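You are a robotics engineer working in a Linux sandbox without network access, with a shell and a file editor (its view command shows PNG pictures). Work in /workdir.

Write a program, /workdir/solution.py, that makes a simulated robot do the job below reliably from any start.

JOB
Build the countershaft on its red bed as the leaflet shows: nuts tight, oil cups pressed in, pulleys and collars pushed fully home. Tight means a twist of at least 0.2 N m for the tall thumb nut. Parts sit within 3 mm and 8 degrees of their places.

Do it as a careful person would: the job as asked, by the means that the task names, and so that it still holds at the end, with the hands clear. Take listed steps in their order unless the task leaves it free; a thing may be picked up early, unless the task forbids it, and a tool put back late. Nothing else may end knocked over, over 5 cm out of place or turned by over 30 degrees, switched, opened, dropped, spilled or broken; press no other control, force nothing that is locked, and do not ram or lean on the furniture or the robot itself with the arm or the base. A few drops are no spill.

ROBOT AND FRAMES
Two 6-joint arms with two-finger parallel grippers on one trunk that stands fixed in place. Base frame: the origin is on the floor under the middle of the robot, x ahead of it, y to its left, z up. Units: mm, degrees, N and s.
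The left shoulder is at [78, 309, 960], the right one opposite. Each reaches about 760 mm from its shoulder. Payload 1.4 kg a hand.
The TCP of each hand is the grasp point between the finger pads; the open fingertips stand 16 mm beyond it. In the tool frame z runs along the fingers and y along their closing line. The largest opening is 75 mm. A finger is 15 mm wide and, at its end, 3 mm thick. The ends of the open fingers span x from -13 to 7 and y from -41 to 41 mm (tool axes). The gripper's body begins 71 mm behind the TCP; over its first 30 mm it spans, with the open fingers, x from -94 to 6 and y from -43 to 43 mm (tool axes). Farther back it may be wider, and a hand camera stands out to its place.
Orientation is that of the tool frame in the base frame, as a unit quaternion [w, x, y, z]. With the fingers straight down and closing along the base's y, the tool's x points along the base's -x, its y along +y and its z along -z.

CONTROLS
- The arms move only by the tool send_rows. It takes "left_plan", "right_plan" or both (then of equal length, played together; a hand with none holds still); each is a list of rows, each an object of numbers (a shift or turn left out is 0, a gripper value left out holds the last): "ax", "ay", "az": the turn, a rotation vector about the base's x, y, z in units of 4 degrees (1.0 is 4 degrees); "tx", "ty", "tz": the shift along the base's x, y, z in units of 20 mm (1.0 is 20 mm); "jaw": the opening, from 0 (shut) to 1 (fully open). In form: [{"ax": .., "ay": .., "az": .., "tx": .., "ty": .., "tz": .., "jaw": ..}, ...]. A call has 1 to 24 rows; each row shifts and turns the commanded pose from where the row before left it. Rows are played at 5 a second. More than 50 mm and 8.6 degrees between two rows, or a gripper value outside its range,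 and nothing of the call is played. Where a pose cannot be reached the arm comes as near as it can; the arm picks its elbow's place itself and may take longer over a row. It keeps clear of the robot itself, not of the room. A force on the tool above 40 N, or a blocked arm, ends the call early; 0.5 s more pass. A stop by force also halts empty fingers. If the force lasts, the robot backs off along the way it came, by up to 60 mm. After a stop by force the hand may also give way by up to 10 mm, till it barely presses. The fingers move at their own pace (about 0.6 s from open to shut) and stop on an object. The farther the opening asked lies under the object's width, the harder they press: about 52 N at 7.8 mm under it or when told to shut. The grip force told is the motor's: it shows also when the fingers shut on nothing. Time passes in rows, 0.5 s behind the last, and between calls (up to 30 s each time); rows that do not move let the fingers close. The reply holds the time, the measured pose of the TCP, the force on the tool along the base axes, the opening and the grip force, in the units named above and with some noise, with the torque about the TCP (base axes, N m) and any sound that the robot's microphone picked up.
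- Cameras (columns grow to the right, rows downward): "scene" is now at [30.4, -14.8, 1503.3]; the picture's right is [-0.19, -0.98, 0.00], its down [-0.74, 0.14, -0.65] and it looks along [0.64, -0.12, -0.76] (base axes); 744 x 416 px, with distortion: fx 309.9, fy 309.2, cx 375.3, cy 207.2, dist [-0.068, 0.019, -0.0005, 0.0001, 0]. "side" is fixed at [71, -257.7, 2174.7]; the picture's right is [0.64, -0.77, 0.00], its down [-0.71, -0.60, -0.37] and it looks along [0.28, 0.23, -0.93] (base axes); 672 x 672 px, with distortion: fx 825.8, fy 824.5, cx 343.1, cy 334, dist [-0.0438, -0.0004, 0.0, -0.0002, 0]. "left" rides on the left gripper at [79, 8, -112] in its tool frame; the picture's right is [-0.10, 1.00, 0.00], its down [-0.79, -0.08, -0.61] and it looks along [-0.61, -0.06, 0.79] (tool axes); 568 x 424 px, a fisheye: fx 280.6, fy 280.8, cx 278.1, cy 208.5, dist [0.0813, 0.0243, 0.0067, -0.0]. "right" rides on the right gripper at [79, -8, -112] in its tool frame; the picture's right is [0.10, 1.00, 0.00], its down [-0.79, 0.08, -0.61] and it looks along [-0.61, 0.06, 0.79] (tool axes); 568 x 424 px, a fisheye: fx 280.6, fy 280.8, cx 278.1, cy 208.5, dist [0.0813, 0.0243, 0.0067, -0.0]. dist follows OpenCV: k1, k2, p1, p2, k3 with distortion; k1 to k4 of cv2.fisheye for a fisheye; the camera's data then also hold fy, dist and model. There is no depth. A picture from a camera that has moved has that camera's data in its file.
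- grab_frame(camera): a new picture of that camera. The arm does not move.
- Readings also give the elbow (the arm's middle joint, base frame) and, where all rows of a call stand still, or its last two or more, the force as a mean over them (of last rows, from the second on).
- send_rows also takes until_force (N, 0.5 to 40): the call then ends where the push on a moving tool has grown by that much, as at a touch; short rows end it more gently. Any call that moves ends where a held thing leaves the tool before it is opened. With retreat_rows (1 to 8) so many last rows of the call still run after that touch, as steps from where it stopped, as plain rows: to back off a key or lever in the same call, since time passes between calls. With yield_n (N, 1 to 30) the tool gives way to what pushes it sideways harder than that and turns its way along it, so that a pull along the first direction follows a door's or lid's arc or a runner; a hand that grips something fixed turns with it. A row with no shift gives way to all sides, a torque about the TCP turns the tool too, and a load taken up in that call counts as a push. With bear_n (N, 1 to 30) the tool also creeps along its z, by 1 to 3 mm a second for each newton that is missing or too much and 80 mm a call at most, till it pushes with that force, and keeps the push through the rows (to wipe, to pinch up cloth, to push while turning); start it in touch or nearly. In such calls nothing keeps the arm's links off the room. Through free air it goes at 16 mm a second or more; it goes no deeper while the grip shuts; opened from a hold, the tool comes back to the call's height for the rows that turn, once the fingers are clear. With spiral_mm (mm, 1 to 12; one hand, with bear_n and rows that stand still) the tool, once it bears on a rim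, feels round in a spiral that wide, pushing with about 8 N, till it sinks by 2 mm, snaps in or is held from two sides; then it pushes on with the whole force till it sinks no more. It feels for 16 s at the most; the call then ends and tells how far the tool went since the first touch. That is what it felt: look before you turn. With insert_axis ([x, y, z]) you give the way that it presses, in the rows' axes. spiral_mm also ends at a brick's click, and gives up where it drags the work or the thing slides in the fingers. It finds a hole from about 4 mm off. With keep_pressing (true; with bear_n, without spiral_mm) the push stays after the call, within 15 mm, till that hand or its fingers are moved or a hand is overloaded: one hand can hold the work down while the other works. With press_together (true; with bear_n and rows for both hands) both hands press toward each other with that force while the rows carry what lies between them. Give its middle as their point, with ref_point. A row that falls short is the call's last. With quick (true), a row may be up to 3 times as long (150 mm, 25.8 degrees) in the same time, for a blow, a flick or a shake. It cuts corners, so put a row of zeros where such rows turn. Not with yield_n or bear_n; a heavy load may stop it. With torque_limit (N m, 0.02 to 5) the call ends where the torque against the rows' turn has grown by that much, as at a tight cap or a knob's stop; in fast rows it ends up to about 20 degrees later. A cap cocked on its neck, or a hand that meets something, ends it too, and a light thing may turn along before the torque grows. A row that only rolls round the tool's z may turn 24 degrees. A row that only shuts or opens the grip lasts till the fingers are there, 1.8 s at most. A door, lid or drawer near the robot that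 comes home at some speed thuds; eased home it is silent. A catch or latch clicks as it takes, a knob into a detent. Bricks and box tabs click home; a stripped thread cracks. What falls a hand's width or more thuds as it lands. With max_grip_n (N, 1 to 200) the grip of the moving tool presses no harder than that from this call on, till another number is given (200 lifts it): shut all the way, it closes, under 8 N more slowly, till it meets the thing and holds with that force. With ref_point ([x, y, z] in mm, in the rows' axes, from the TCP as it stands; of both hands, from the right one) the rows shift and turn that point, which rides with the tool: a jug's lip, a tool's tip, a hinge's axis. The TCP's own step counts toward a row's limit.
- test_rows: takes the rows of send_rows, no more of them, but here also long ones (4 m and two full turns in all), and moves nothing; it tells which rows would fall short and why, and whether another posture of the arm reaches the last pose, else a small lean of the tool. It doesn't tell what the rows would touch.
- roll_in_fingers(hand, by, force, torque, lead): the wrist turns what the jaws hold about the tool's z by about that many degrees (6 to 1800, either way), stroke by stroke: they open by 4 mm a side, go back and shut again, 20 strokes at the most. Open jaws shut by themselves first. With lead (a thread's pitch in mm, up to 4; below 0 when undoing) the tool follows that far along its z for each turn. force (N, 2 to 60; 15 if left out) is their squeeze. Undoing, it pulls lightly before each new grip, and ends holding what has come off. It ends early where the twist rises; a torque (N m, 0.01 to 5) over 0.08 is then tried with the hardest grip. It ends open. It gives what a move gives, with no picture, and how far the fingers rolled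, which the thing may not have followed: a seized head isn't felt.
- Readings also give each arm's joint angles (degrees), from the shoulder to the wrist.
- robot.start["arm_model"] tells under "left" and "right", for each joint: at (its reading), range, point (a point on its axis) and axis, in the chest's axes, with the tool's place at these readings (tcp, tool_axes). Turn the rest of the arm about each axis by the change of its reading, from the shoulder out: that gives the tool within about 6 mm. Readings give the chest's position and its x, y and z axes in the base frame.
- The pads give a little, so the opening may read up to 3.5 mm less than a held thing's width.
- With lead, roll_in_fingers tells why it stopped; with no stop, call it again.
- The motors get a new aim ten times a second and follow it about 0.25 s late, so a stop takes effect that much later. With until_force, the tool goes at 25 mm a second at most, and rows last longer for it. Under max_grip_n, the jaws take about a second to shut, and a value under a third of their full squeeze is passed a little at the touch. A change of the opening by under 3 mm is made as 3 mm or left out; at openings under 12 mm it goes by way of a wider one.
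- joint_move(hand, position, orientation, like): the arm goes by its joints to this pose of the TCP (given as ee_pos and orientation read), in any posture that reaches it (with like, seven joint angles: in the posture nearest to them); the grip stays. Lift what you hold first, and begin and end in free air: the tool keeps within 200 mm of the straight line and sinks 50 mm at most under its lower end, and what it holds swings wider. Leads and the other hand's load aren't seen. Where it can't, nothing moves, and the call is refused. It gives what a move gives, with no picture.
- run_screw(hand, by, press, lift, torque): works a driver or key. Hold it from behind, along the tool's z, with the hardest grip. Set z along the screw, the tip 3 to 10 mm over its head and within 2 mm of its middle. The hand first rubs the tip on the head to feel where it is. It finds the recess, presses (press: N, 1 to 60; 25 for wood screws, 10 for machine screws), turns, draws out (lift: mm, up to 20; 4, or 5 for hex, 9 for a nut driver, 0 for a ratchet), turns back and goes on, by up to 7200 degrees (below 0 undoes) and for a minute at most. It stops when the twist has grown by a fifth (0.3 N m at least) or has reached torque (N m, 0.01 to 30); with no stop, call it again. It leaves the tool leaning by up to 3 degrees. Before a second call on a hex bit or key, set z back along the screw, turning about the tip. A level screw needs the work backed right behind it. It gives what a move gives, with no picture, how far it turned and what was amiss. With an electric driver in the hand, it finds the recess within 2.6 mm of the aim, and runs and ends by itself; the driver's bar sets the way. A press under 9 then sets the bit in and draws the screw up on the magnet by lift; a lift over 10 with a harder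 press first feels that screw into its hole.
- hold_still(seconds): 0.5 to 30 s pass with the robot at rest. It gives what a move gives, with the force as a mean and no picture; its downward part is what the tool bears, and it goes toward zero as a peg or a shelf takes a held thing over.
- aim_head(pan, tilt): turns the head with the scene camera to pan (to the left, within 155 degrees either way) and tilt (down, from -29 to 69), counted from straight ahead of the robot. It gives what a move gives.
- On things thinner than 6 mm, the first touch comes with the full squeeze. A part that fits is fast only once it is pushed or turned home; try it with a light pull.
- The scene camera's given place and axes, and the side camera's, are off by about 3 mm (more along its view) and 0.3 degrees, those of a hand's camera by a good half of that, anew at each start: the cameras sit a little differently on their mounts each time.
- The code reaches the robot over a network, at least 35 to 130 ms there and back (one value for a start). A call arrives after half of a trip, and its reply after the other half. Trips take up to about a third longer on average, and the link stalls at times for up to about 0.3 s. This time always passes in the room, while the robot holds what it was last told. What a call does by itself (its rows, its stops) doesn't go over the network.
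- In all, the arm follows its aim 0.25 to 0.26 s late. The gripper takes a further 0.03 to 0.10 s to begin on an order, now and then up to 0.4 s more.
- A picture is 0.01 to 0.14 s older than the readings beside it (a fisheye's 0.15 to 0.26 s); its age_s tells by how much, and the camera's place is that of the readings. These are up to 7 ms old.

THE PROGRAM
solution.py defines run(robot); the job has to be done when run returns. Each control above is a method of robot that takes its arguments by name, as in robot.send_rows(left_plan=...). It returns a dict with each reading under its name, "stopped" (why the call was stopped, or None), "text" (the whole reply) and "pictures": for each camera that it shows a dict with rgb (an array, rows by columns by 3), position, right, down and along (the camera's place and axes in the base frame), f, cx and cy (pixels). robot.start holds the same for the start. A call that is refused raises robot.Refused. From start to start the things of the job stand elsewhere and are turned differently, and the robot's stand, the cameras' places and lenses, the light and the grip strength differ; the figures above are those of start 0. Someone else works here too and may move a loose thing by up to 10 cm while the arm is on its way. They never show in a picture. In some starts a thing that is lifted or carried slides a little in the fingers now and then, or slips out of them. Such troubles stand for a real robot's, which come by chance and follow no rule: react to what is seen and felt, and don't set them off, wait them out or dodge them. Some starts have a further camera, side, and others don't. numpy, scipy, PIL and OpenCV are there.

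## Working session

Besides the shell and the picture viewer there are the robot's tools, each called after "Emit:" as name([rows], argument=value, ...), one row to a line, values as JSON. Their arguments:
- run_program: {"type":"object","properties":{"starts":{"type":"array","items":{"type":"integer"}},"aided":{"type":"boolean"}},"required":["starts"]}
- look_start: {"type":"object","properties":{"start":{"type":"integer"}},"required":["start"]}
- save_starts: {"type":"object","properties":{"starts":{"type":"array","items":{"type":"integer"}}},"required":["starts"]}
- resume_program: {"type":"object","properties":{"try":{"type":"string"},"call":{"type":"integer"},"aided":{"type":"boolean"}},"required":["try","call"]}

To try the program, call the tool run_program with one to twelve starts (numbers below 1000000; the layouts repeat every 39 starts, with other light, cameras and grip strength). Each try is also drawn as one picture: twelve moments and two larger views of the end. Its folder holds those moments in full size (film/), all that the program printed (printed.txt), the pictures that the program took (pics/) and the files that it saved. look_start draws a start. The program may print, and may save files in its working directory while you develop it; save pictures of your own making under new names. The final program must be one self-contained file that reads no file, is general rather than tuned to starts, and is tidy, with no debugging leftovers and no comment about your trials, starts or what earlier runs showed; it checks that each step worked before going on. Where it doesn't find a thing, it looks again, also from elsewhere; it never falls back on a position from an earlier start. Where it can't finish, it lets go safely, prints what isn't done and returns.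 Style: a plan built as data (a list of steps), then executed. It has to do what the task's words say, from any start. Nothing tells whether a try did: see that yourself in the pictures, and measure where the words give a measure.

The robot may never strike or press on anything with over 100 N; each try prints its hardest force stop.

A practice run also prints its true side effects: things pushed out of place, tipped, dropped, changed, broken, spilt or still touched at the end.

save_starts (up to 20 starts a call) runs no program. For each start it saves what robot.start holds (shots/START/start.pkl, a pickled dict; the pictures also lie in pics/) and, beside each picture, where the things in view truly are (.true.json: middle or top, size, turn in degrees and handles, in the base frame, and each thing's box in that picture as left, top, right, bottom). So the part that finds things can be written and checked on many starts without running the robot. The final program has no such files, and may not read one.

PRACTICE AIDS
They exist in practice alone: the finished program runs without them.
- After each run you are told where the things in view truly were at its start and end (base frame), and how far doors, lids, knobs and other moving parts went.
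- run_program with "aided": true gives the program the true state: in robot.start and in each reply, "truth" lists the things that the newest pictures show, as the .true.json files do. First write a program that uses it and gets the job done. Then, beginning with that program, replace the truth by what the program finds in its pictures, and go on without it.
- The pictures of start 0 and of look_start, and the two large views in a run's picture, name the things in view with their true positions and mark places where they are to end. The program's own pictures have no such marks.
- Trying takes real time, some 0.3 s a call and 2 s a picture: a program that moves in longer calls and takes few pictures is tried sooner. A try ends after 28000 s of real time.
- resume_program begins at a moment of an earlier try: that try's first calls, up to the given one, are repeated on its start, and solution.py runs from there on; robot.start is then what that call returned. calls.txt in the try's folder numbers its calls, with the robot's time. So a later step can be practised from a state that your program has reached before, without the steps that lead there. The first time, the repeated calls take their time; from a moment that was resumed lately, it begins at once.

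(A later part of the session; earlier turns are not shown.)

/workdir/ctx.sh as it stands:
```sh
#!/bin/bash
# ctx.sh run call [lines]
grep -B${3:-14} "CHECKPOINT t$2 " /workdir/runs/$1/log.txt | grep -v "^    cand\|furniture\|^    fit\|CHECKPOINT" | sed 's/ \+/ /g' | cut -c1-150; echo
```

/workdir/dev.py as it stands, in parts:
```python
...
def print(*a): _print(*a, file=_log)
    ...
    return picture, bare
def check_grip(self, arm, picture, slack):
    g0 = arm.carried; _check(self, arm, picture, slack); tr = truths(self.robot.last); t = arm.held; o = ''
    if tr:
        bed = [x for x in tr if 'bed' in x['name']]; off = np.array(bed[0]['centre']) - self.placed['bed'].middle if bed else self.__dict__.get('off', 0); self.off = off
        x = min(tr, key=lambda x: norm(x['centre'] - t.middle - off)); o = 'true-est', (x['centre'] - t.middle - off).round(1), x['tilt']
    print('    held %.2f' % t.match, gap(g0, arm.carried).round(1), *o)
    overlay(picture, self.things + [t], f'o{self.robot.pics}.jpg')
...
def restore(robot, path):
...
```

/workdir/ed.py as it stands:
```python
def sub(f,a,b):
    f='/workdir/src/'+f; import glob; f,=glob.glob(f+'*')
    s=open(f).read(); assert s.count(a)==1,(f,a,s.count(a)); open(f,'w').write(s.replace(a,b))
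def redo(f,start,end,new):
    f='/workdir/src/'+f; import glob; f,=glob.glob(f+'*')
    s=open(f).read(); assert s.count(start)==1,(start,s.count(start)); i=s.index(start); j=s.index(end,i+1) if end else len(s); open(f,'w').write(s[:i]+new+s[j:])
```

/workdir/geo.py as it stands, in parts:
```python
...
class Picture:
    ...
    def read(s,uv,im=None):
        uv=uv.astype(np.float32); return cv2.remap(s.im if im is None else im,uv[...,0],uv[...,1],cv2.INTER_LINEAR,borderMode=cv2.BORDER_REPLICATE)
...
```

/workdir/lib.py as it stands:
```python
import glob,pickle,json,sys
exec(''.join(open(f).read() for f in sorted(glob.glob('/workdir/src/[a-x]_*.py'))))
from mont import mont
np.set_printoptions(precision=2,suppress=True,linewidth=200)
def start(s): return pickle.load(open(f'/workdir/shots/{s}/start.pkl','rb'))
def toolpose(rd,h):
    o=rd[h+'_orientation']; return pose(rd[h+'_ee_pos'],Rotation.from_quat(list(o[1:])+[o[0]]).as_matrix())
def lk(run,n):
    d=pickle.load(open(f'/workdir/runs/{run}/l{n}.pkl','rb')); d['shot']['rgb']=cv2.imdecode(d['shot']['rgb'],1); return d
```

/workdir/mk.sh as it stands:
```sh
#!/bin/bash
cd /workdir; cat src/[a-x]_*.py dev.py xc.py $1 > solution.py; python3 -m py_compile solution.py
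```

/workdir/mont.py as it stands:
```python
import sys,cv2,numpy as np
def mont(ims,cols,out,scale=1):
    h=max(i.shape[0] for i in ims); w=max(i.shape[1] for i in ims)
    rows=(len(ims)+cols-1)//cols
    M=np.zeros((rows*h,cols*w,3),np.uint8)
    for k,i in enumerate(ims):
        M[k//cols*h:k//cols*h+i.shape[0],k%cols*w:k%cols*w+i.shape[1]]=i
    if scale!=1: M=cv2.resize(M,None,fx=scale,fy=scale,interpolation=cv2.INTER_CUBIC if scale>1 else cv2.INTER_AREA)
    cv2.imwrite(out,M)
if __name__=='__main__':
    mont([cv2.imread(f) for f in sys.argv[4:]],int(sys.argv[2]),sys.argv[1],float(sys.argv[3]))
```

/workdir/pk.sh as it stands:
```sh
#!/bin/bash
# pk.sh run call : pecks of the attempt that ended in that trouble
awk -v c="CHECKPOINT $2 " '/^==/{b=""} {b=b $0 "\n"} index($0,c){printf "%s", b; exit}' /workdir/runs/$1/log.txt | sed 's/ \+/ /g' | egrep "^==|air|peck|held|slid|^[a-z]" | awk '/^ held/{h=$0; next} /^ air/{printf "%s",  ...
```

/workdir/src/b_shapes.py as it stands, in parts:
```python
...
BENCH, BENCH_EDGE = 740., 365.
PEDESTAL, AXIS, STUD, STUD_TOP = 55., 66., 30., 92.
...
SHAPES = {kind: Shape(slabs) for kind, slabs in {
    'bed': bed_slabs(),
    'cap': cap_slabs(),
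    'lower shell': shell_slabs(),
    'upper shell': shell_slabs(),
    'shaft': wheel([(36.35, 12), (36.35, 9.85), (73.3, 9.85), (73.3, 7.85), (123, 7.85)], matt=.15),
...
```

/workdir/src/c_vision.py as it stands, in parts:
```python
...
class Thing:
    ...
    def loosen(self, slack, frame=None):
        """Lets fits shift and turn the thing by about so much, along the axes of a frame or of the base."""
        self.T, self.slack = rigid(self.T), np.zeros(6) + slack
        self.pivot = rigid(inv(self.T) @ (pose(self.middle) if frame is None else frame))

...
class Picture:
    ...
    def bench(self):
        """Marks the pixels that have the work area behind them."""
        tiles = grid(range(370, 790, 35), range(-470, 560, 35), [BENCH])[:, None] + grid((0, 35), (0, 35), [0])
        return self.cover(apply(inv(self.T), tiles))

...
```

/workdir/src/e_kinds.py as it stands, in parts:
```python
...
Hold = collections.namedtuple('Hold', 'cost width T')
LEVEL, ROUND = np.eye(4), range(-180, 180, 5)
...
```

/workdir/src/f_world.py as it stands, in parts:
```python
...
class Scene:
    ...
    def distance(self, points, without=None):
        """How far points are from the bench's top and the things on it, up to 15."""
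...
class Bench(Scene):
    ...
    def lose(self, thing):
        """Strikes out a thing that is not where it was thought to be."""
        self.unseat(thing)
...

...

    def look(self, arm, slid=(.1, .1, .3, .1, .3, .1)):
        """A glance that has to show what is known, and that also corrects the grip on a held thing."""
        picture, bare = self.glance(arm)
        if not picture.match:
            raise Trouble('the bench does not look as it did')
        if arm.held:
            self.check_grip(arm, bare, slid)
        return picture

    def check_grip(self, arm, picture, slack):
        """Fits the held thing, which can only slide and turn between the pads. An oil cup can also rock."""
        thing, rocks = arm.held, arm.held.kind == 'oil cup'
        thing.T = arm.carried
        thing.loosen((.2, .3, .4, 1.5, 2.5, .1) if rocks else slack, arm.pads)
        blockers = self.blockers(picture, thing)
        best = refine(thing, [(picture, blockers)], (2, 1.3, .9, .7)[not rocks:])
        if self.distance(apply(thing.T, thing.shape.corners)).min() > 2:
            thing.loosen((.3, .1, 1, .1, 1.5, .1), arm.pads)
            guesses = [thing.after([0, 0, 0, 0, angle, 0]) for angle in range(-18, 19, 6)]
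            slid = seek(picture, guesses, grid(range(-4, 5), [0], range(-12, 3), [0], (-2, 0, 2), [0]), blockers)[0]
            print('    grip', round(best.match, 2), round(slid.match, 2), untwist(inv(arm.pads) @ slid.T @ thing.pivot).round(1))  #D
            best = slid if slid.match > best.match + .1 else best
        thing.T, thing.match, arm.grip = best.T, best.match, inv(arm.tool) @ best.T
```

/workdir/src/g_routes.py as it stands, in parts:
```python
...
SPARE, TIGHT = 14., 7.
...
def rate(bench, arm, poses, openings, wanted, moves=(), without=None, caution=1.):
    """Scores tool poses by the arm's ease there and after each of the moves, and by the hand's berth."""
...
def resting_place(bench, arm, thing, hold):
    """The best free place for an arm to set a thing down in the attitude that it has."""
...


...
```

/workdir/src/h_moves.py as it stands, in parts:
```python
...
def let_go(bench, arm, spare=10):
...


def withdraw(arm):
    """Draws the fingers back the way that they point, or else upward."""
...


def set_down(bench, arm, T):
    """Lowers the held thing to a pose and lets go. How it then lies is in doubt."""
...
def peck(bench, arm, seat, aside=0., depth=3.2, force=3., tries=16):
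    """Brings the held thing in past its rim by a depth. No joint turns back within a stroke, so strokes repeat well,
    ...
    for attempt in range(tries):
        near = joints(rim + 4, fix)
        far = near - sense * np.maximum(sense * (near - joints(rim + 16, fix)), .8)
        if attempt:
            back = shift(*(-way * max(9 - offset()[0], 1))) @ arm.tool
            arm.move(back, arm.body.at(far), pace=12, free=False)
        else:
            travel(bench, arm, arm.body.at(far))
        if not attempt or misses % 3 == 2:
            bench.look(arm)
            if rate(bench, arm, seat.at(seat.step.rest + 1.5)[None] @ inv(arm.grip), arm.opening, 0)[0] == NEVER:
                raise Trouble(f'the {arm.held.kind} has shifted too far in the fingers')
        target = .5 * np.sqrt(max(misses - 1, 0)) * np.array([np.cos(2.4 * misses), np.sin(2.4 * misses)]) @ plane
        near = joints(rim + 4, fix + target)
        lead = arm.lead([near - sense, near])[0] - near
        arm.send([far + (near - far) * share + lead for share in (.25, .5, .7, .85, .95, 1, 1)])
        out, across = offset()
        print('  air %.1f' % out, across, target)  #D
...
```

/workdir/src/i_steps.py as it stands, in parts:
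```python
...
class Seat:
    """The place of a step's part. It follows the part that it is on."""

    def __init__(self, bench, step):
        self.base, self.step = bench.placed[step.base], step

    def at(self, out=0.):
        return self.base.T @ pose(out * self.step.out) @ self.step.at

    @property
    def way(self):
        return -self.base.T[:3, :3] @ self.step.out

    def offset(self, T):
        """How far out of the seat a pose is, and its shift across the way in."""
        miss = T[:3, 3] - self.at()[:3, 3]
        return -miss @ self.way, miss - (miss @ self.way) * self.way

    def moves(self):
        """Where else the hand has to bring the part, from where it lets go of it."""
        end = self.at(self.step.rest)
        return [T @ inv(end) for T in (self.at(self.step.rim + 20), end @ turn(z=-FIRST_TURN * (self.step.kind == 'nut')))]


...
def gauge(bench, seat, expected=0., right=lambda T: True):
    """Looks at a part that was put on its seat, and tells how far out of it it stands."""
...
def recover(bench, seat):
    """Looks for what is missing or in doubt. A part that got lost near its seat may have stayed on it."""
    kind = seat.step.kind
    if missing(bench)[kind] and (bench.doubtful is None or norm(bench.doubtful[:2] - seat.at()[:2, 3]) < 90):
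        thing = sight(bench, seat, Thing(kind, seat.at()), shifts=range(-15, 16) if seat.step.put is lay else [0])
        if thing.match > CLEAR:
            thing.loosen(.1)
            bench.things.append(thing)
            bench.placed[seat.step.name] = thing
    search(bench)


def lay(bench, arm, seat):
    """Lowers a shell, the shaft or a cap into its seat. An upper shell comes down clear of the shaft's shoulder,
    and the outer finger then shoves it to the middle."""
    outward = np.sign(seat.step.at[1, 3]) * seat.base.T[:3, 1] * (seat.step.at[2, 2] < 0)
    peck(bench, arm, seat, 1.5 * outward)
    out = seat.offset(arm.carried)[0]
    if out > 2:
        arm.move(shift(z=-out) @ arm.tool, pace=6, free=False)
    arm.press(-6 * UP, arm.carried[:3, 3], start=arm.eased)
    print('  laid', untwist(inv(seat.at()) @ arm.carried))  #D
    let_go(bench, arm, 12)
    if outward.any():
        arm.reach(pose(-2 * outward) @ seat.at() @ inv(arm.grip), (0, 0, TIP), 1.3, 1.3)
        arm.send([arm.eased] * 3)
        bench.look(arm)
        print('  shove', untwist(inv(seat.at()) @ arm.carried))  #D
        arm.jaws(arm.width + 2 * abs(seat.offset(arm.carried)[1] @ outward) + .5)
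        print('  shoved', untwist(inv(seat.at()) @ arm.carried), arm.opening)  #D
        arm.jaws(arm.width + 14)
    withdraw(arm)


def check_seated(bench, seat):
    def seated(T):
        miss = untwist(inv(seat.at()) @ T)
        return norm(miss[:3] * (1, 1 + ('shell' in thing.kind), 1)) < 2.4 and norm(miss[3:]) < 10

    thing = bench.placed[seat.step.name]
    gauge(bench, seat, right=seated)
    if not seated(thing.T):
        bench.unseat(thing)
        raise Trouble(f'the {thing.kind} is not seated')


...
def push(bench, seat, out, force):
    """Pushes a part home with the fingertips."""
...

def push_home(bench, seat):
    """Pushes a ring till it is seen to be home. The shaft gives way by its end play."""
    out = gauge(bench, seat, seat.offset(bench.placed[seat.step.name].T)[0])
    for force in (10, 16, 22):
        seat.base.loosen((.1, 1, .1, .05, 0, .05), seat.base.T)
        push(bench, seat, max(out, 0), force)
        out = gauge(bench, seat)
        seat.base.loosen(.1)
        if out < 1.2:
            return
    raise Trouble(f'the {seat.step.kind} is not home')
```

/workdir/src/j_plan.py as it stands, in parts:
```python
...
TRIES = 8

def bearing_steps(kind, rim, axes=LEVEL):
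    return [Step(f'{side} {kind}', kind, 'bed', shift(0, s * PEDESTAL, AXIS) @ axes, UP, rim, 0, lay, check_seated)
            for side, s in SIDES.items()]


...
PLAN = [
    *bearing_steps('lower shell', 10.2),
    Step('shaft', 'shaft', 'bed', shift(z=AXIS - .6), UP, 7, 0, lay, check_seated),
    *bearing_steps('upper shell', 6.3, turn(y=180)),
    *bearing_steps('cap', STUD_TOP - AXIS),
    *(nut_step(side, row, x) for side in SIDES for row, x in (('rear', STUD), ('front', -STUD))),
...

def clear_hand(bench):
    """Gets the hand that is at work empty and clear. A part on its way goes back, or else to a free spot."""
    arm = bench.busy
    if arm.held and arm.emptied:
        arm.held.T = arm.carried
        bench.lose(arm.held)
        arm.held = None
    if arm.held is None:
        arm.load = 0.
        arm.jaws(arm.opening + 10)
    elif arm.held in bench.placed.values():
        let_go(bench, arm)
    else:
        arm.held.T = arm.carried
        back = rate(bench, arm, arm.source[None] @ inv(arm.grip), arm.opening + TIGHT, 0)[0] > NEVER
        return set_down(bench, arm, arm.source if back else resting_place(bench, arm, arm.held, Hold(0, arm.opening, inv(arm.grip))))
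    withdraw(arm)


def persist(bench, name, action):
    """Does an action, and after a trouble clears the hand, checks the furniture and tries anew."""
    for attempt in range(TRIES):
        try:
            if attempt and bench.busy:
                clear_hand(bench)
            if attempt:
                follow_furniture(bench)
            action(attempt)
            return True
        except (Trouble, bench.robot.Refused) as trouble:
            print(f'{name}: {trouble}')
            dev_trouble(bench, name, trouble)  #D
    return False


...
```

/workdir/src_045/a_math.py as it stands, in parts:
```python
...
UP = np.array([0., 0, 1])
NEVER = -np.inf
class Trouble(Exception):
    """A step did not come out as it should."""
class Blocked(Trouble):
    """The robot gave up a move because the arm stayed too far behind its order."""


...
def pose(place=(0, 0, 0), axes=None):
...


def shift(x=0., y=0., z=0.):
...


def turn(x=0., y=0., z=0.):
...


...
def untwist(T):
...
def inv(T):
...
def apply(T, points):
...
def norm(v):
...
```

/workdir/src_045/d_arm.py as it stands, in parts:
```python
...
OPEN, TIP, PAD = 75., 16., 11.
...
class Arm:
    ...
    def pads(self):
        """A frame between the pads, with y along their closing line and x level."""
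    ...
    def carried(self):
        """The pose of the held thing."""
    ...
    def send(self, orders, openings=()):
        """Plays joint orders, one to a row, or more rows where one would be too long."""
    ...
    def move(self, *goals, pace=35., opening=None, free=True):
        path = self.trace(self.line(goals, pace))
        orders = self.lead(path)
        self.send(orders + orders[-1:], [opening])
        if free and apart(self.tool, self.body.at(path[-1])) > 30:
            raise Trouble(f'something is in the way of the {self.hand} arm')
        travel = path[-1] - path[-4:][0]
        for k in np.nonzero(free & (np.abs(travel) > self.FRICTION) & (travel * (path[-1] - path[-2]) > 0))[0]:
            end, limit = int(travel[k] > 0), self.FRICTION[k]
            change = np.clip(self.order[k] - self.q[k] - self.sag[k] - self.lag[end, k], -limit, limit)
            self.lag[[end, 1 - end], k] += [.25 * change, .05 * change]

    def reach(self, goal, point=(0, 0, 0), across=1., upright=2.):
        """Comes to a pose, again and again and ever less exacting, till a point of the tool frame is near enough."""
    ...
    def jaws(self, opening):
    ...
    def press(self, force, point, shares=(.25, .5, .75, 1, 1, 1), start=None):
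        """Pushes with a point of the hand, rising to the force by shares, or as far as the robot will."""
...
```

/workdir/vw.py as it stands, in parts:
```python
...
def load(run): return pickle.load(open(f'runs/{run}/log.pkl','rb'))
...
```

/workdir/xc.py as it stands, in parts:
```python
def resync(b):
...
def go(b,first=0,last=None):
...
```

View /workdir/v/m.jpg

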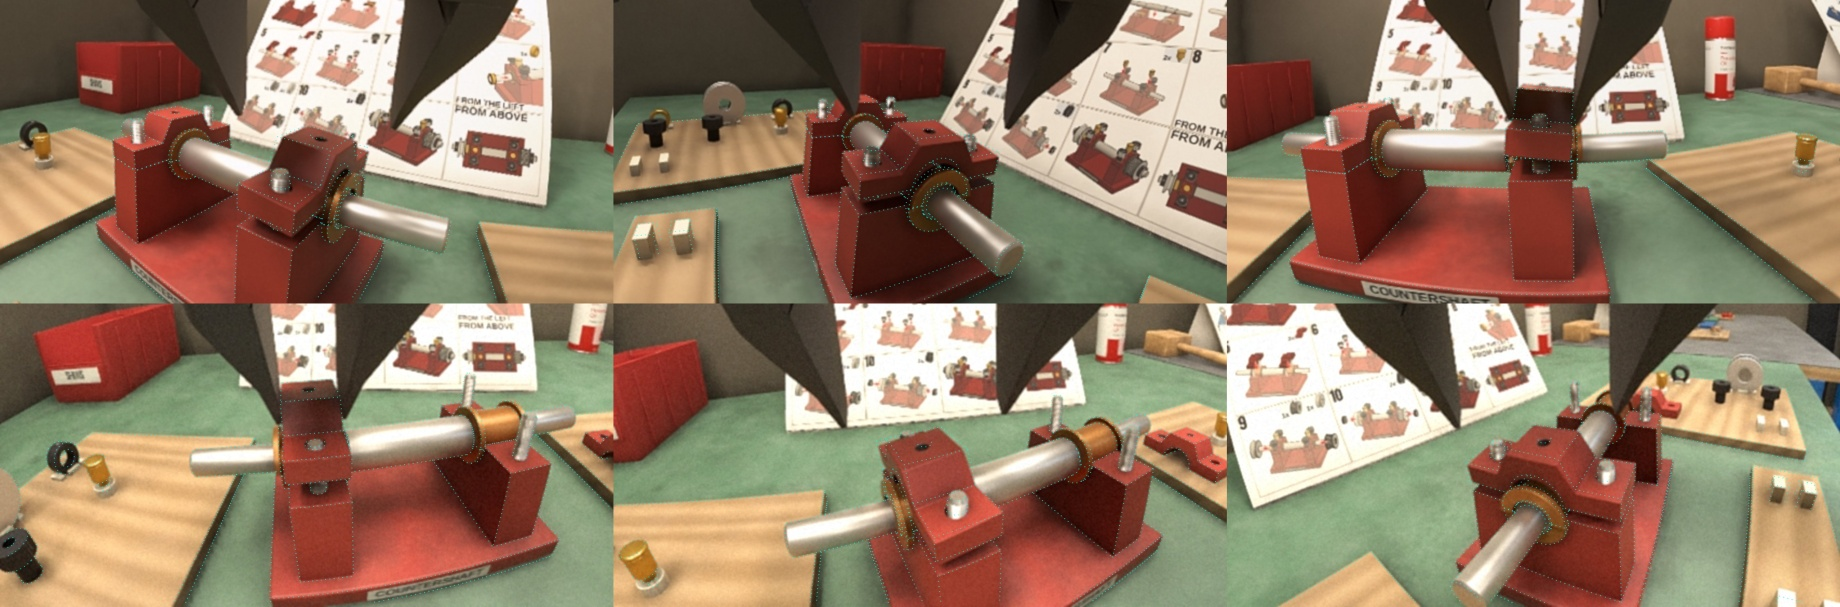

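```bash
cd /workdir && ./pk.sh 046_start21 t131 | cut -c1-150; ./ctx.sh 046_start21 177 16; awk '/^== right collar/{p=1} p' runs/046_start17/log.txt | egrep "peck|slid|push|gauge|^[a-z]" | sed 's/ \+/ /g; s/\([0-9]\.[0-9]\)[0-9]*/\1/g' | cut -c1-120
```

```text
== left lower shell left score -4.7 [460.3 207.4 764.6] z [ 0.5 0. -0.8] [ 0.5 0.1 -0.8] stop None c 29 t 45.7
 air -0.3 [-0.9 0.1 -0. ] peck 0 -0.2 [-0.6 0.2 -0. ]   | 0.7 [-8.9 -2.2 4.7] 22
 air 0.7 [-0.9 0.3 -0. ] peck 1 -0.3 [-0.6 0.0 -0. ]   | 0.7 [-9. -2.1 4.8] 22
 air 1.3 [0.9 0.1 0. ] peck 2 -0.7 [1.2 0.3 0. ]   | 0.7 [-8.8 -2.4 4.2] 22
 air 2.5 [-0.5 -0.2 -0. ] peck 3 -0.3 [-0.6 0.0 -0. ]   | 0.7 [-8.9 -2. 4.8] 22
 air 2.8 [ 1.3 -0.0 0. ] air 2.4 [ 0.0 1.3 -0. ] peck 5 -0.0 [0.5 0.3 0. ]   | 0.7 [-9.3 -2.3 3.5] 20
 air 1.4 [-0.7 0.5 -0. ] air 3.3 [-0.3 -4.8 0. ] air 3.6 [1.1 1.6 0. ] air 3.1 [ 1.2 -1.1 0. ] peck 9 2.9 [ 3.8 -1.0 0. ]   | 0.6 [-8.7 -1.9 3.6] 21
 air 3.6 [-1.8 1.5 -0. ] peck 10 -0.0 [0.4 0.8 0. ]   | 0.7 [-9.1 -1.8 3.5] 20
 air 1.4 [-0.5 -0.7 -0. ] peck 11 -0.0 [0.3 0.2 0. ]   | 0.7 [-8.9 -2.2 3.5] 20
 air 2.6 [-1. -0.0 -0. ] peck 12 0.1 [-0.3 0.0 -0. ]   | 0.7 [-9.3 -2.1 4.4] 20
 air 1.6 [-0.5 0.9 -0. ] peck 13 0.1 [-0.4 0.6 -0. ]   | 0.7 [-9.1 -2.6 4.4] 20
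 air 1.3 [-0.3 0.4 -0. ] peck 14 0.1 [-0.2 0.1 -0. ]   | 0.7 [-9.3 -2.2 4.4] 20
 air 3.3 [-0.2 -1.4 0. ] peck 15 3.3 [ 2.2 -1.6 0. ]   | 0.6 [-9. -2.3 4.2] 21
left lower shell: the lower shell does not go in

== left lower shell left score -4.8 [455.66 204.28 762.09] z [-0.02 -0.01 -1. ] [ 0.62 0.12 -0.78] stop None c 164 t 273.7
 look 42 c166 l m0.71 d [ 1.6 0.1 -0.2 -0. -0.4 0. ] p -1.0
 found 0.42 [ 1.4 -0.1 0. 0. 0. -0.4] 0.43 [ 1.4 -0.3 0. 0. 0. -1.1]
 look 43 c168 l m0.67 d [-0.6 0.3 -0.1 0. 0.2 -0. ] p 1.0
 take lower shell [-0.2 0. 0.1 -0. 0.1 0.1] c 169
 look 44 c171 l m0.71 d [-0.2 0.1 0.2 -0. -0.1 -0. ] p 0.6
 opening 34.6 54.1 off [-0.2 0.6 0.1 0.1 0.2 -0.4]
 held 0.36 [-0.3 -0.2 -0. -0. 0. -0.1] true-est [ 0.9 -0.4 3.8] 22
 look 45 c173 l m0.73 d [ 0.9 -0.7 0.2 -0.1 -0.1 -0.1] p 1.0
 grip 0.41 0.5 [-0.2 -0.1 1.4 -0. -7.4 -0. ]
 held 0.41 [-0.2 -0. 1.6 -0. -2.3 -0.1] true-est [0.8 0.3 2.3] 23
 look 46 c177 l m0.73 d [-1.3 0.2 -2.4 0.2 0.4 0.2] p 1.0
 grip 0.22 0.52 [ -3. 0. 1.6 -0. -15.2 0. ]
 held 0.52 [ -5.8 -1.1 1.8 2.8 -15. -0. ] true-est [ 1.4 0.4 -0.6] 15
left lower shell: the lower shell has shifted too far in the fingers

 peck 1 0.1 [ 1.4 -0.0 0.6] part [ 0.5 -20.7 0.6 -0.4 0.0 -0.3]
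 peck 2 0.1 [ 0.7 -0.0 0.3] part [ -0.0 -20.7 0.4 -0.8 0.2 -0.3]
 peck 5 0.1 [ 1.7 -0.0 -1.5] part [ 0.9 -20.8 -1.5 -0.7 0.1 -0.2]
 peck 6 -12.2 [-1.8 0.0 -3.2] part [-2.1 -8.3 -3.2 0.9 0.1 0.3]
 slid 0.0 [ 1.7 -12.1 -3.2 -0.9 -0.2 0.3] [ 0.7 0.0 -0.6 -1.6 -1.3 0.5]
 gauge collar 0.8 0.8 [ 0.0 9.1 -0.4 0.0 0.6 0.8]
 push right 0.0 [-0.0 -0.6 -0.7 -1. 0.0 0.0 0.0 0.7 -0.6] 9.1
 pushed [-5.1 1.3 -2.2 0.5 0.5 -0.4] [-2.1, -10.7, 0.2]
 gauge collar 0.3 0.5 [ 0.0 4.4 -0.4 0.1 -0.0 0.6]
 push right 0.0 [-0.0 -0.6 -0.7 -1. 0.0 0.0 0.0 0.7 -0.6] 4.4
 pushed [-6.6 5.3 -2.7 0.7 0.7 -1.1] [-2.0, -17.3, 0.4]
 gauge collar 0.5 0.5 [ 0.0 1.9 -0.5 0.5 0.2 0.0]
 push right 0.0 [-0.0 -0.6 -0.7 -1. 0.0 0.0 0.0 0.7 -0.6] 1.9
 pushed [-7.3 3.3 -1.4 0.8 1.6 -0.5] [-2.7, -20.3, -0.4]
 gauge collar 0.5 0.6 [-0.0 1.7 -0.5 0.7 0.6 0.2]
right collar: the collar is not home
 gauge collar 0.6 0.6 [-0.1 1.9 -0.3 0.3 -0.4 0.8]
 push right 0.0 [-0.0 -0.6 -0.7 -1. 0.0 0.0 0.0 0.7 -0.6] 1.9
 pushed [-5.4 3.4 0.4 0.4 0.2 -0.8 ] [1.1, -9.6, 0.4]
 gauge collar 0.6 0.6 [-0.0 -0.4 -0.4 0.5 0.2 0.1]
```

```bash
cd /workdir && python3 mont.py v/m.jpg 3 0.36 runs/046_start21/o1[789].jpg runs/046_start21/o2[28].jpg runs/046_start21/o46.jpg
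```

```text
(no output)
```

View /workdir/v/m.jpg

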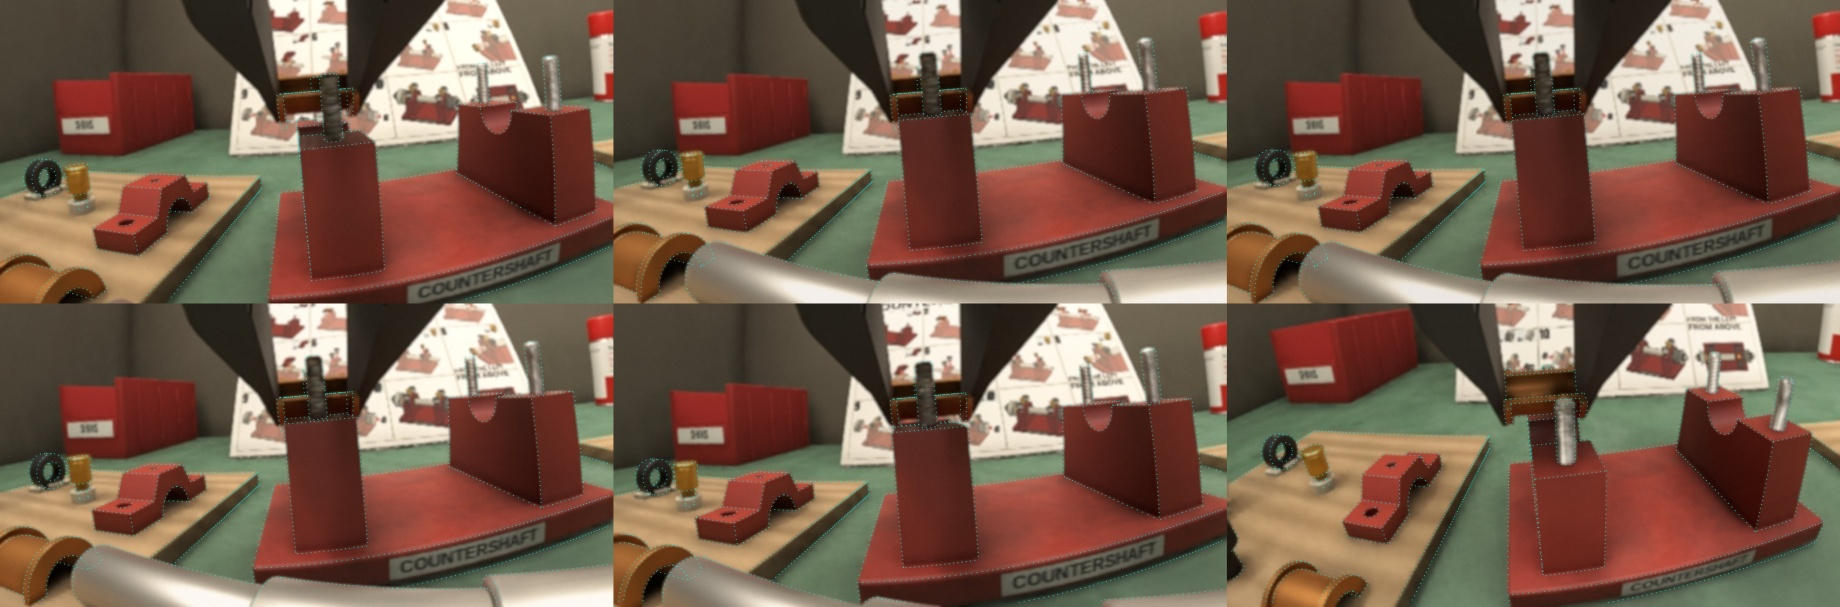

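```bash
cd /workdir && awk '/^== left lower/{p++} p==1' runs/046_start21/log.txt | sed 's/ \+/ /g' | cut -c1-110 | sed -n 2,16p; echo; for r in runs/046_*; do awk -v r=${r#runs/046_} '/^==/{s=$2" "$3" "$4} /^  look/{l=$2} /^    grip/{g=$0} /^    held/{split($0,a,/[][]/); n=split(a[2],v," "); if (v[1]^2+v[2]^2+v[3]^2>6 || v[4]^2+v[5]^2+v[6]^2>25) print r,s,"l"l,$0}' $r/log.txt; done | sed 's/ \+/ /g' | cut -c1-130
```

```text
 look 13 c33 l m0.66 d [-0.5 1.5 -0.3 -0.3 0. -0.1] p 0.6
 found 0.54 [ 0.4 -0.3 0. -0. -0.1 -0.5] 0.54 [ 0.4 -0.3 0. -0. -0.1 -0.5]
 look 14 c35 l m0.66 d [-0.5 -1.4 -0.2 0.1 0. -0.1] p -0.6
 take lower shell [-0.3 -0.3 0.4 -0.2 0.1 0.1] c 36
 look 15 c38 l m0.67 d [ 0. -0.2 -0. 0. 0. 0.1] p -0.7
 opening 34.6 54.8 off [ 0.5 -0.8 -0.7 0.3 0.1 0. ]
 grip 0.49 0.6 [ 3.9 0.1 -1.3 -0. 20.3 -0. ]
 held 0.60 [ 7.1 0.1 -2.4 -0.1 20.3 0.1] true-est [-4. 0.5 2. ] 0
 look 16 c40 l m0.67 d [-0.3 -1.2 0.2 -0. 0. -0.2] p 0.5
 grip 0.54 0.53 [-2.1 -0. 0.7 -0. 0. 0. ]
 held 0.54 [ 0. 0.1 -0. -0.1 0. 0. ] true-est [-4. -0. 2.2] 0
 look 17 c44 l m0.72 d [ 0.7 1.5 -2.4 0.1 0.1 0.2] p -1.0
 grip 0.22 0.69 [ 3.1 0.1 -4.2 -0. 1.5 -0. ]
 held 0.69 [ 3.3 0.7 -4.4 -0.3 1.5 -0. ] true-est [-7.8 -1.6 4.2] 20
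 air -0.3 [-0.99 0.18 -0. ] [0. 0. 0.]

start15 left lower shell l15 held 0.69 [-0.4 -0. 0.5 -0. 20.5 0. ] true-est [ 2.8 -0.6 -0.9] 0
start15 left lower shell l17 held 0.56 [ -0.3 0.1 -0.5 -3.7 -19. -0.2] true-est [-0.4 -0.8 0.7] 20
start16 left spacer left l163 held 0.69 [ 1.5 -3.4 -3.6 3.6 1. 0.6] true-est [-3.7 1.6 2.4] 12
start20 right lower shell l24 held 0.57 [ 2.1 0.4 -2.9 -0.8 4.6 -0. ] true-est [-2.5 -0.7 1.2] 6
start20 right upper shell l57 held 0.70 [ 1.8 2.3 -3. -6.1 6.2 -0.1] true-est [4.5 1.1 1.5] 12
start21 left lower shell l15 held 0.60 [ 7.1 0.1 -2.4 -0.1 20.3 0.1] true-est [-4. 0.5 2. ] 0
start21 left lower shell l17 held 0.69 [ 3.3 0.7 -4.4 -0.3 1.5 -0. ] true-est [-7.8 -1.6 4.2] 20
start21 left lower shell l46 held 0.52 [ -5.8 -1.1 1.8 2.8 -15. -0. ] true-est [ 1.4 0.4 -0.6] 15
start23 left lower shell l15 held 0.63 [ 0.7 0. 0.1 -0.1 21.2 0.1] true-est [ 3.6 1.1 -0.5] 0
start23 left lower shell l17 held 0.59 [ -1.2 -0. -0.3 2.6 -21. -0.2] true-est [0.1 0.3 0.6] 21
```

```bash
cd /workdir && cat > t58.py <<'E'
from off import *
import os
KEY={'shell':'shell','cap':'cap','shaft':'stepped','nut':'nut','cup':'cup','spacer':'spacer','collar':'collar','pulley':'pulley'}
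def align(d):
    A,B=[],[]
    for k,T,_,_ in d['things']:
        key=KEY.get(k.split()[-1],'bed' if k=='bed' else None)
        if not key: continue
        m=apply(T,SHAPES[k].centre); c=[np.array(x['centre']) for x in d['truth'] if key in x['name']]
        if c:
            c=min(c,key=lambda c:norm(c-m))
            if norm(c-m)<22: A.append(c); B.append(m)
    if len(A)<4: return None
    A,B=np.array(A),np.array(B); a,b=(A-A.mean(0))[:,:2]@[1,1j],(B-B.mean(0))[:,:2]@[1,1j]
    return shift(*B.mean(0))@turn(z=np.degrees(np.angle((b*a.conj()).sum())))@shift(*-A.mean(0))
out=[]
for run in sorted(glob.glob('runs/04[46]_*')+glob.glob('runs/037_*')):
    n=1; seq=[]; M=None
    while os.path.exists(f'{run}/l{n}.pkl'):
        d=pickle.load(open(f'{run}/l{n}.pkl','rb')); 
        if len(d['truth'])>9 and n>12 and M is None: M=align(d)
        if d['held'] and M is not None:
            k,g=d['held']; m=apply(d['after']@g,SHAPES[k].centre); c=[x for x in d['truth'] if KEY[k.split()[-1]] in x['name']]
            if c:
                x=min(c,key=lambda x:norm(apply(M,x['centre'])-m)); c=apply(M,x['centre'])
                if norm(c-m)<20:
                    seq.append((n,apply(inv(d['after']),c),x['tilt']))
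                    if len(seq)>1:
                        dl=d['after'][:3,:3]@(seq[-1][1]-seq[-2][1])
                        if norm(dl)>2.6: print(run[5:],n,k,len(seq),dl.round(1),seq[-2][2],seq[-1][2])
        else: seq=[]
        n+=1
E
python3 t58.py | head -50
```

```text
037_start18 24 shell 2 [-0.8  0.5 -2.5] 0 1
037_start18 25 shell 3 [ 0.8 -0.1  2.9] 1 0
037_start7 45 shell 2 [-0.9 -0.8 -2.5] 180 179
046_start19 17 lower shell 2 [-2.3  0.9 -4.5] 0 1
046_start19 18 lower shell 3 [ 1.5 -0.3  4.8] 1 0
046_start19 190 flanged pulley 3 [-0.5  0.1 -3.2] 30 27
```

```bash
cd /workdir && cat > t59.py <<'E'
exec(open('t58.py').read().split('out=[]')[0])
import re
for run in sorted(glob.glob('runs/04[46]_*')):
    log=open(run+'/log.txt').read(); G={int(n):(a,b,c) for n,a,b,c in re.findall(r'look (\d+) .*\n +grip (\S+) (\S+) (.*)',log)}
    n=1; M=None; last=None
    while os.path.exists(f'{run}/l{n}.pkl'):
        d=pickle.load(open(f'{run}/l{n}.pkl','rb')); 
        if len(d['truth'])>9 and n>12 and M is None: M=align(d)
        if d['held'] and M is not None:
            k,g=d['held']; m=apply(d['after']@g,SHAPES[k].centre); c=[x for x in d['truth'] if KEY[k.split()[-1]] in x['name']]
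            if c and n-1 in G and float(G[n-1][1])>float(G[n-1][0])+.095:
                c=min((apply(M,x['centre']) for x in c),key=lambda c:norm(c-m))
                print(run[5:],n-1,k,'first' if last is None else '',*G[n-1][:2],re.sub(' +',' ',G[n-1][2]),'err after',(c-m).round(1) if norm(c-m)<20 else '?')
        last=d['held']; n+=1
E
python3 t59.py | head -40
```

```text
044_start3 23 shell  0.52 0.62 [-2.2 -0. 1. -0. 17. 0. ] err after [-0.8  0.1  0.3]
044_start3 38 shell  0.52 0.64 [ 1.6 0. -0.8 0. 5.7 -0. ] err after [-1.8  0.6  0.4]
044_start4 139 spacer  0.49 0.63 [ 2.8 0. -2.9 -0. 4.2 0. ] err after [-0.9  2.8  2.5]
044_start64 143 spacer  0.56 0.7 [ 3.6 -0.1 -3.6 0. 3.8 0. ] err after [-1.7  2.   3.1]
044_start64 171 flanged pulley  0.55 0.65 [-2.6 -0.2 1.4 -0.1 4. 0. ] err after [-0.1  0.  -0.4]
046_start15 17 lower shell  0.25 0.56 [ 3.1 0.1 0.6 0. -19.4 -0. ] err after [-0.  -0.2 -0. ]
046_start16 163 spacer  0.5 0.69 [ 3.6 -0.1 -3.4 0. 3.8 -0. ] err after [-1.6  3.   2.5]
046_start19 89 nut  0.58 0.73 [-0. -0. 0. 0. -2.9 -0. ] err after [-1.   0.6 -0.3]
046_start20 24 lower shell  0.42 0.57 [ 1.3 0.1 -2.7 0. 4.7 -0. ] err after [-2.3 -0.4  0.2]
046_start20 57 upper shell  0.51 0.7 [ 2.4 0.4 -3.1 -0. 8.7 -0.1] err after [-0.2  3.4 -2.7]
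046_start21 17 lower shell  0.22 0.69 [ 3.1 0.1 -4.2 -0. 1.5 -0. ] err after [-8.9 -1.9  4.5]
046_start21 46 lower shell  0.22 0.52 [ -3. 0. 1.6 -0. -15.2 0. ] err after [1.3 0.4 0.1]
046_start21 124 cap  0.61 0.72 [-1. 0.1 0.2 0. 2.3 -0. ] err after [ 1.7  0.8 -0.5]
046_start23 17 lower shell  0.26 0.59 [ 1.9 0.1 0.5 -0. -21.2 -0. ] err after [-0.6 -0.3 -0. ]
```

```bash
cd /workdir && for r in runs/046_*; do awk '/^== left spacer/{p=1} p' $r/log.txt | awk '/^==/{printf "| %s ", substr($3,1,3)} /peck/{n++} /slid/{printf "k%d ", n; n=0} /pushed/{split($0,a,/[][]/); split(a[2],v," "); printf "P(%.0f,%.0f,%.0f) ",v[1],v[2],v[3]} /gauge/{split($0,a,/[][]/); split(a[2],v," "); printf "%.1f ",v[2]} END{print ""}'; done; python3 mont.py v/m.jpg 3 0.36 runs/046_start17/o19[0-5].jpg
```

```text
| spa k1 24.3 P(-1,-1,-3) 0.5 | vee k1 3.0 P(1,2,-2) 0.3 | fla k1 10.8 P(-1,1,-3) -0.9 | col k1 7.0 P(3,1,-2) -0.1 | col k1 4.2 P(-1,-2,-2) -1.7 
| spa k1 6.7 P(-1,2,-4) -0.4 | vee k1 9.6 P(5,2,5) 0.1 | fla k1 9.4 P(-5,1,-3) -1.2 | col k1 7.9 P(-1,1,-2) -1.1 | col k4 9.2 P(-5,1,-2) 4.4 P(-7,5,-3) 1.9 P(-7,3,-1) 1.8 1.9 P(-5,3,0) -0.5 
| spa k1 8.7 P(-0,0,-3) -0.1 | vee k1 11.5 P(0,-0,-3) -0.1 | fla k1 13.1 P(-3,1,-4) -0.7 | col k1 6.8 P(-0,-0,-4) -0.1 | col k1 8.3 P(-4,-0,-1) -1.4 
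| spa k1 35.7 P(3,3,-2) 0.0 | vee k1 8.5 P(3,3,-3) 0.2 | fla k1 10.0 P(2,-1,-2) 0.5 | col k1 5.7 P(3,1,-1) -0.1 | col k1 6.0 P(-0,1,-3) -1.5 
| spa k1 1.1 P(3,2,-1) -0.6 | vee k1 10.1 P(5,2,-0) 0.2 | fla k1 11.7 P(1,0,-3) -1.4 | col | col k1 7.8 P(4,1,-2) -0.0 | col k1 4.5 P(-4,0,1) -1.1 
| spa k1 30.2 P(3,0,-2) 1.1 | vee | vee k1 11.8 P(4,6,-1) 0.4 | fla k1 10.5 P(-4,1,0) -0.9 | col k1 7.0 P(3,1,0) -0.2 | col k1 6.9 P(-2,1,1) -1.6 
| spa k1 3.3 P(1,2,-4) -0.8 | vee k1 9.9 P(1,3,-3) 0.0 | fla k1 12.3 P(0,2,-4) -0.8 | col k1 7.0 P(0,3,-3) -0.2 | col k1 5.7 P(-4,1,3) -0.9 
```

View /workdir/v/m.jpg

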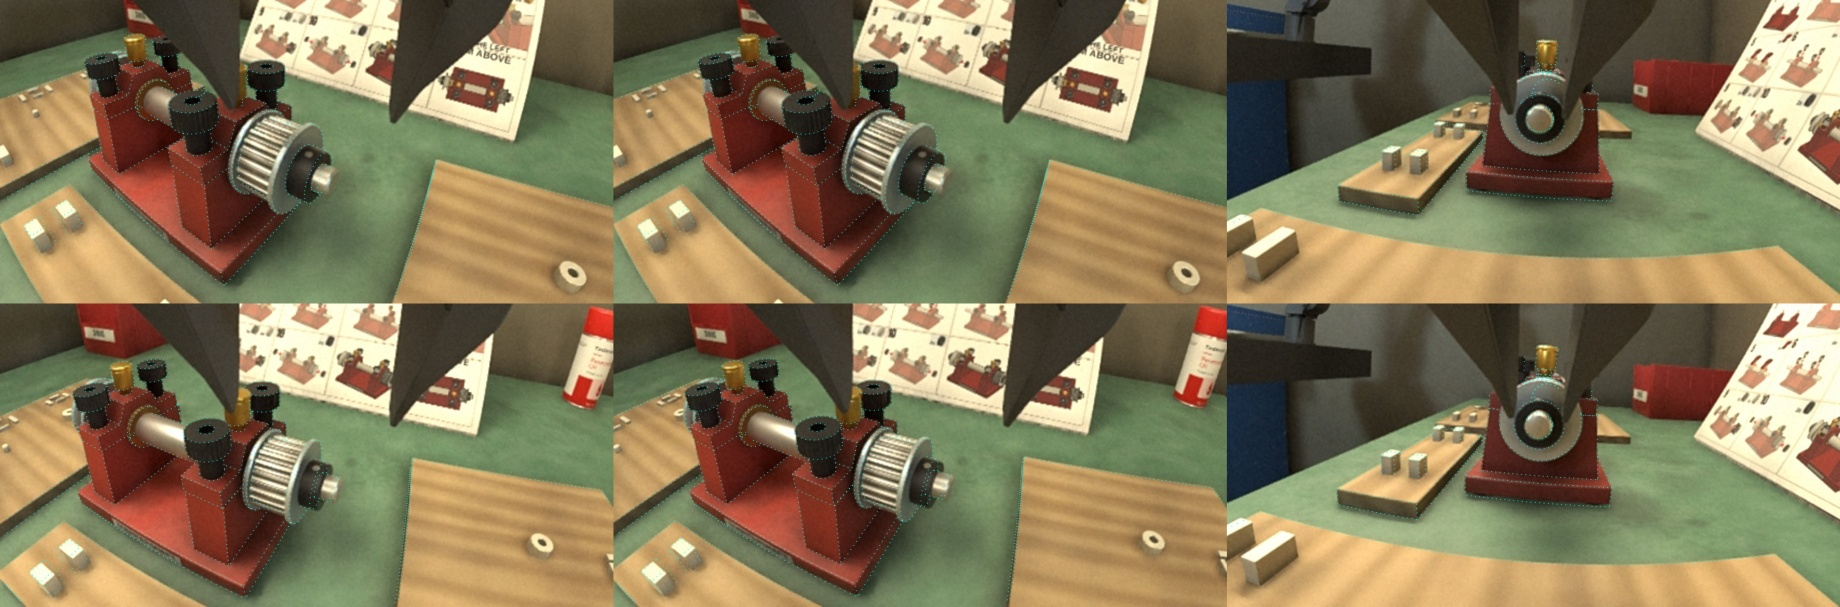

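```bash
cd /workdir && cp -r src src_046 && cat > e6.py <<'E'
from ed import *
redo('i',"def lay(bench, arm, seat):","def check_seated",'''def sink(arm, seat):
    """Lowers the held part, which is past its seat's rim, till it bears; tells how far out of the seat it stays."""
    out = seat.offset(arm.carried)[0]
    if out > 2:
        arm.move(shift(z=-out) @ arm.tool, pace=6, free=False)
    arm.press(-6 * UP, arm.carried[:3, 3], start=arm.eased)
    print('  laid', untwist(inv(seat.at()) @ arm.carried))  #D
    return seat.offset(arm.carried)[0]


def lay(bench, arm, seat):
    """Lays a lower shell or the shaft in its seat."""
    peck(bench, arm, seat)
    sink(arm, seat)
    let_go(bench, arm, 12)
    withdraw(arm)


def lay_upper_shell(bench, arm, seat):
    """Lays a shell on the shaft, clear of its shoulder, and shoves it to the middle with the outer finger."""
    peck(bench, arm, seat, 1.5 * seat.outward)
    sink(arm, seat)
    let_go(bench, arm, 12)
    inward = pose(-2 * seat.outward) @ seat.at(.5) @ inv(arm.grip)
    if seat.offset(arm.carried)[1] @ seat.outward > 3.5:  # the inner finger has opened against the shoulder
        arm.move(shift(z=6) @ arm.tool, shift(z=6) @ inward, pace=6, free=False)
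    arm.reach(inward, (0, 0, TIP), 1.3, 1.3)
    arm.send([arm.eased] * 3)
    bench.look(arm)
    print('  shove', untwist(inv(seat.at()) @ arm.carried))  #D
    arm.jaws(arm.width + 2 * abs(seat.offset(arm.carried)[1] @ seat.outward) + .5)
    print('  shoved', untwist(inv(seat.at()) @ arm.carried), arm.opening)  #D
    arm.jaws(arm.width + 14)
    withdraw(arm)


def lay_cap(bench, arm, seat):
    """Lowers a cap over its studs. If it lands on a flange of the shell, it comes down anew, borne to either side."""
    peck(bench, arm, seat)
    out = sink(arm, seat)
    for force in (2, -2, 4, -4):
        if out > 3:
            arm.move(shift(z=3) @ arm.tool, pace=6, free=False)
            start, point = arm.eased, arm.carried[:3, 3]
            arm.press(force * seat.outward, point, (.5, 1, 1), start)
            arm.press(-6 * UP, point)
            out = seat.offset(arm.carried)[0]
            print('  wiggled', force, untwist(inv(seat.at()) @ arm.carried))  #D
    let_go(bench, arm, 12)
    withdraw(arm)


''')
sub('i',"    def offset(self, T):","""    @property
    def outward(self):
        \"\"\"The way along the shaft from its middle to this seat.\"\"\"
        return np.sign(self.step.at[1, 3]) * self.base.T[:3, 1]

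    def offset(self, T):""")
sub('i',"if seat.step.put is lay else [0]","if seat.step.finish is check_seated else [0]")
sub('j',"def bearing_steps(kind, rim, axes=LEVEL):","def bearing_steps(kind, rim, put, axes=LEVEL):")
sub('j',"UP, rim, 0, lay, check_seated)\n            for","UP, rim, 0, put, check_seated)\n            for")
sub('j',"'lower shell', 10.2","'lower shell', 10.2, lay"); sub('j',"'upper shell', 6.3,","'upper shell', 6.3, lay_upper_shell,"); sub('j',"('cap', STUD_TOP - AXIS","('cap', STUD_TOP - AXIS, lay_cap")
redo('j',"def clear_hand(bench):","def persist",'''def clear_hand(bench):
    """Gets the hand that is at work empty and clear. A part on its way goes back, or else to a free spot; one that
    is stuck stays where it is."""
    arm, thing = bench.busy, bench.busy.held
    if thing is None:
        arm.load = 0.
        arm.jaws(arm.opening + 10)
    elif thing in bench.placed.values() and not arm.emptied:
        let_go(bench, arm)
    else:
        if not arm.emptied:
            thing.T, hold = arm.carried, Hold(0, arm.opening, inv(arm.grip))
            back = rate(bench, arm, arm.source[None] @ hold.T, arm.opening + TIGHT, 0)[0] > NEVER and arm.source[2, 3] < BENCH + AXIS - 10
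            with contextlib.suppress(Blocked):
                return set_down(bench, arm, arm.source if back else resting_place(bench, arm, thing, hold))
        let_go(bench, arm)
        bench.lose(thing)
    withdraw(arm)


''')
sub('d',"raise Trouble(f'something is in the way","raise Blocked(f'something is in the way")
sub('a','"""The robot gave up a move because the arm stayed too far behind its order."""','"""The arm stayed far behind its order."""')
sub('f',"slid=(.1, .1, .3, .1, .3, .1)):","slid=(.1, .1, .3, .1, .3, .1), odds=1.45):")
sub('f',"self.check_grip(arm, bare, slid)","self.check_grip(arm, bare, slid, odds)")
sub('f','''picture, slack):
        """Fits the held thing, which can only slide and turn between the pads. An oil cup can also rock."""''','''picture, slack, odds=None):
        """Fits the held thing, which can only slide and turn between the pads. An oil cup can also rock. A longer
        slide is believed if it matches better by the odds."""''')
sub('f',"if self.distance(apply(thing.T, thing.shape.corners)).min() > 2:","if odds and self.distance(apply(thing.T, thing.shape.corners)).min() > 2:")
sub('f',"slid.match > best.match + .1 else","slid.match > odds * best.match else")
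sub('h',"""        if not attempt or misses % 3 == 2:
            bench.look(arm)""","""        if not attempt or misses % 3 == 2:
            bench.look(arm, odds=max(1.45 - .06 * misses, 1.1))""")
redo('i',"def push_home(bench, seat):",None,'''def push_home(bench, seat):
    """Pushes a ring till it is seen to be home and goes no farther. The shaft gives way by its end play."""
    out = gauge(bench, seat, seat.offset(bench.placed[seat.step.name].T)[0])
    for force in (10, 13, 16, 20):
        seat.base.loosen((.1, 1, .1, .05, 0, .05), seat.base.T)
        push(bench, seat, max(out, 0), force)
        before, out = out, gauge(bench, seat)
        seat.base.loosen(.1)
        if out < -.5 or before - .6 < out < 1.2:
            return
    raise Trouble(f'the {seat.step.kind} is not home')
''')
E
python3 e6.py; cat x14.py; for r in 15 16 26; do grep "CHECKPOINT s[2-6] " runs/046_start$r/log.txt | cut -d' ' -f2,4 | tr '\n' ' '; echo; done
```

```text
def run(robot):
    b=restore(robot,'/workdir/runs/030_start22/s12.ck')
    for t in b.things: t.T=rigid(t.T); t.pivot=rigid(t.pivot)
    resync(b)
    global TRIES; TRIES=3
    go(b,13)
s2 104 s3 137 s4 188 s5 215 
s2 117 s3 165 s4 197 s5 258 s6 284 
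s2 112 s3 162 s4 199 s5 441 s6 466 
```

```bash
cd /workdir && sed -i 's/def check_grip(self, arm, picture, slack):/def check_grip(self, arm, picture, slack, odds=None):/; s/_check(self, arm, picture, slack)/_check(self, arm, picture, slack, odds)/' dev.py && cat > res.sh <<'E'
#!/bin/bash
# res.sh RUN CK first last [tries]
cd /workdir; cat > xr.py <<F
def run(robot):
    b=restore(robot,'/workdir/runs/$1/$2.ck'); resync(b)
    global TRIES; TRIES=${5:-4}
    go(b,$3,$4)
F
./mk.sh xr.py; grep "CHECKPOINT $2 " runs/$1/log.txt
E
cat > brief.sh <<'E'
#!/bin/bash
egrep "${2:-^==|peck|laid|shove|wigg|gauge|^[a-z]}" /workdir/runs/$1*/log.txt -h | sed 's/ \+/ /g; s/score.*stop/stop/; s/ part .*//; s/\([0-9]\.[0-9]\)[0-9]*/\1/g' | cut -c1-110
E
chmod +x res.sh brief.sh; ./res.sh 046_start26 s4 5 6
```

```text
CHECKPOINT s4 call 199 clock 325.9 real 671
```

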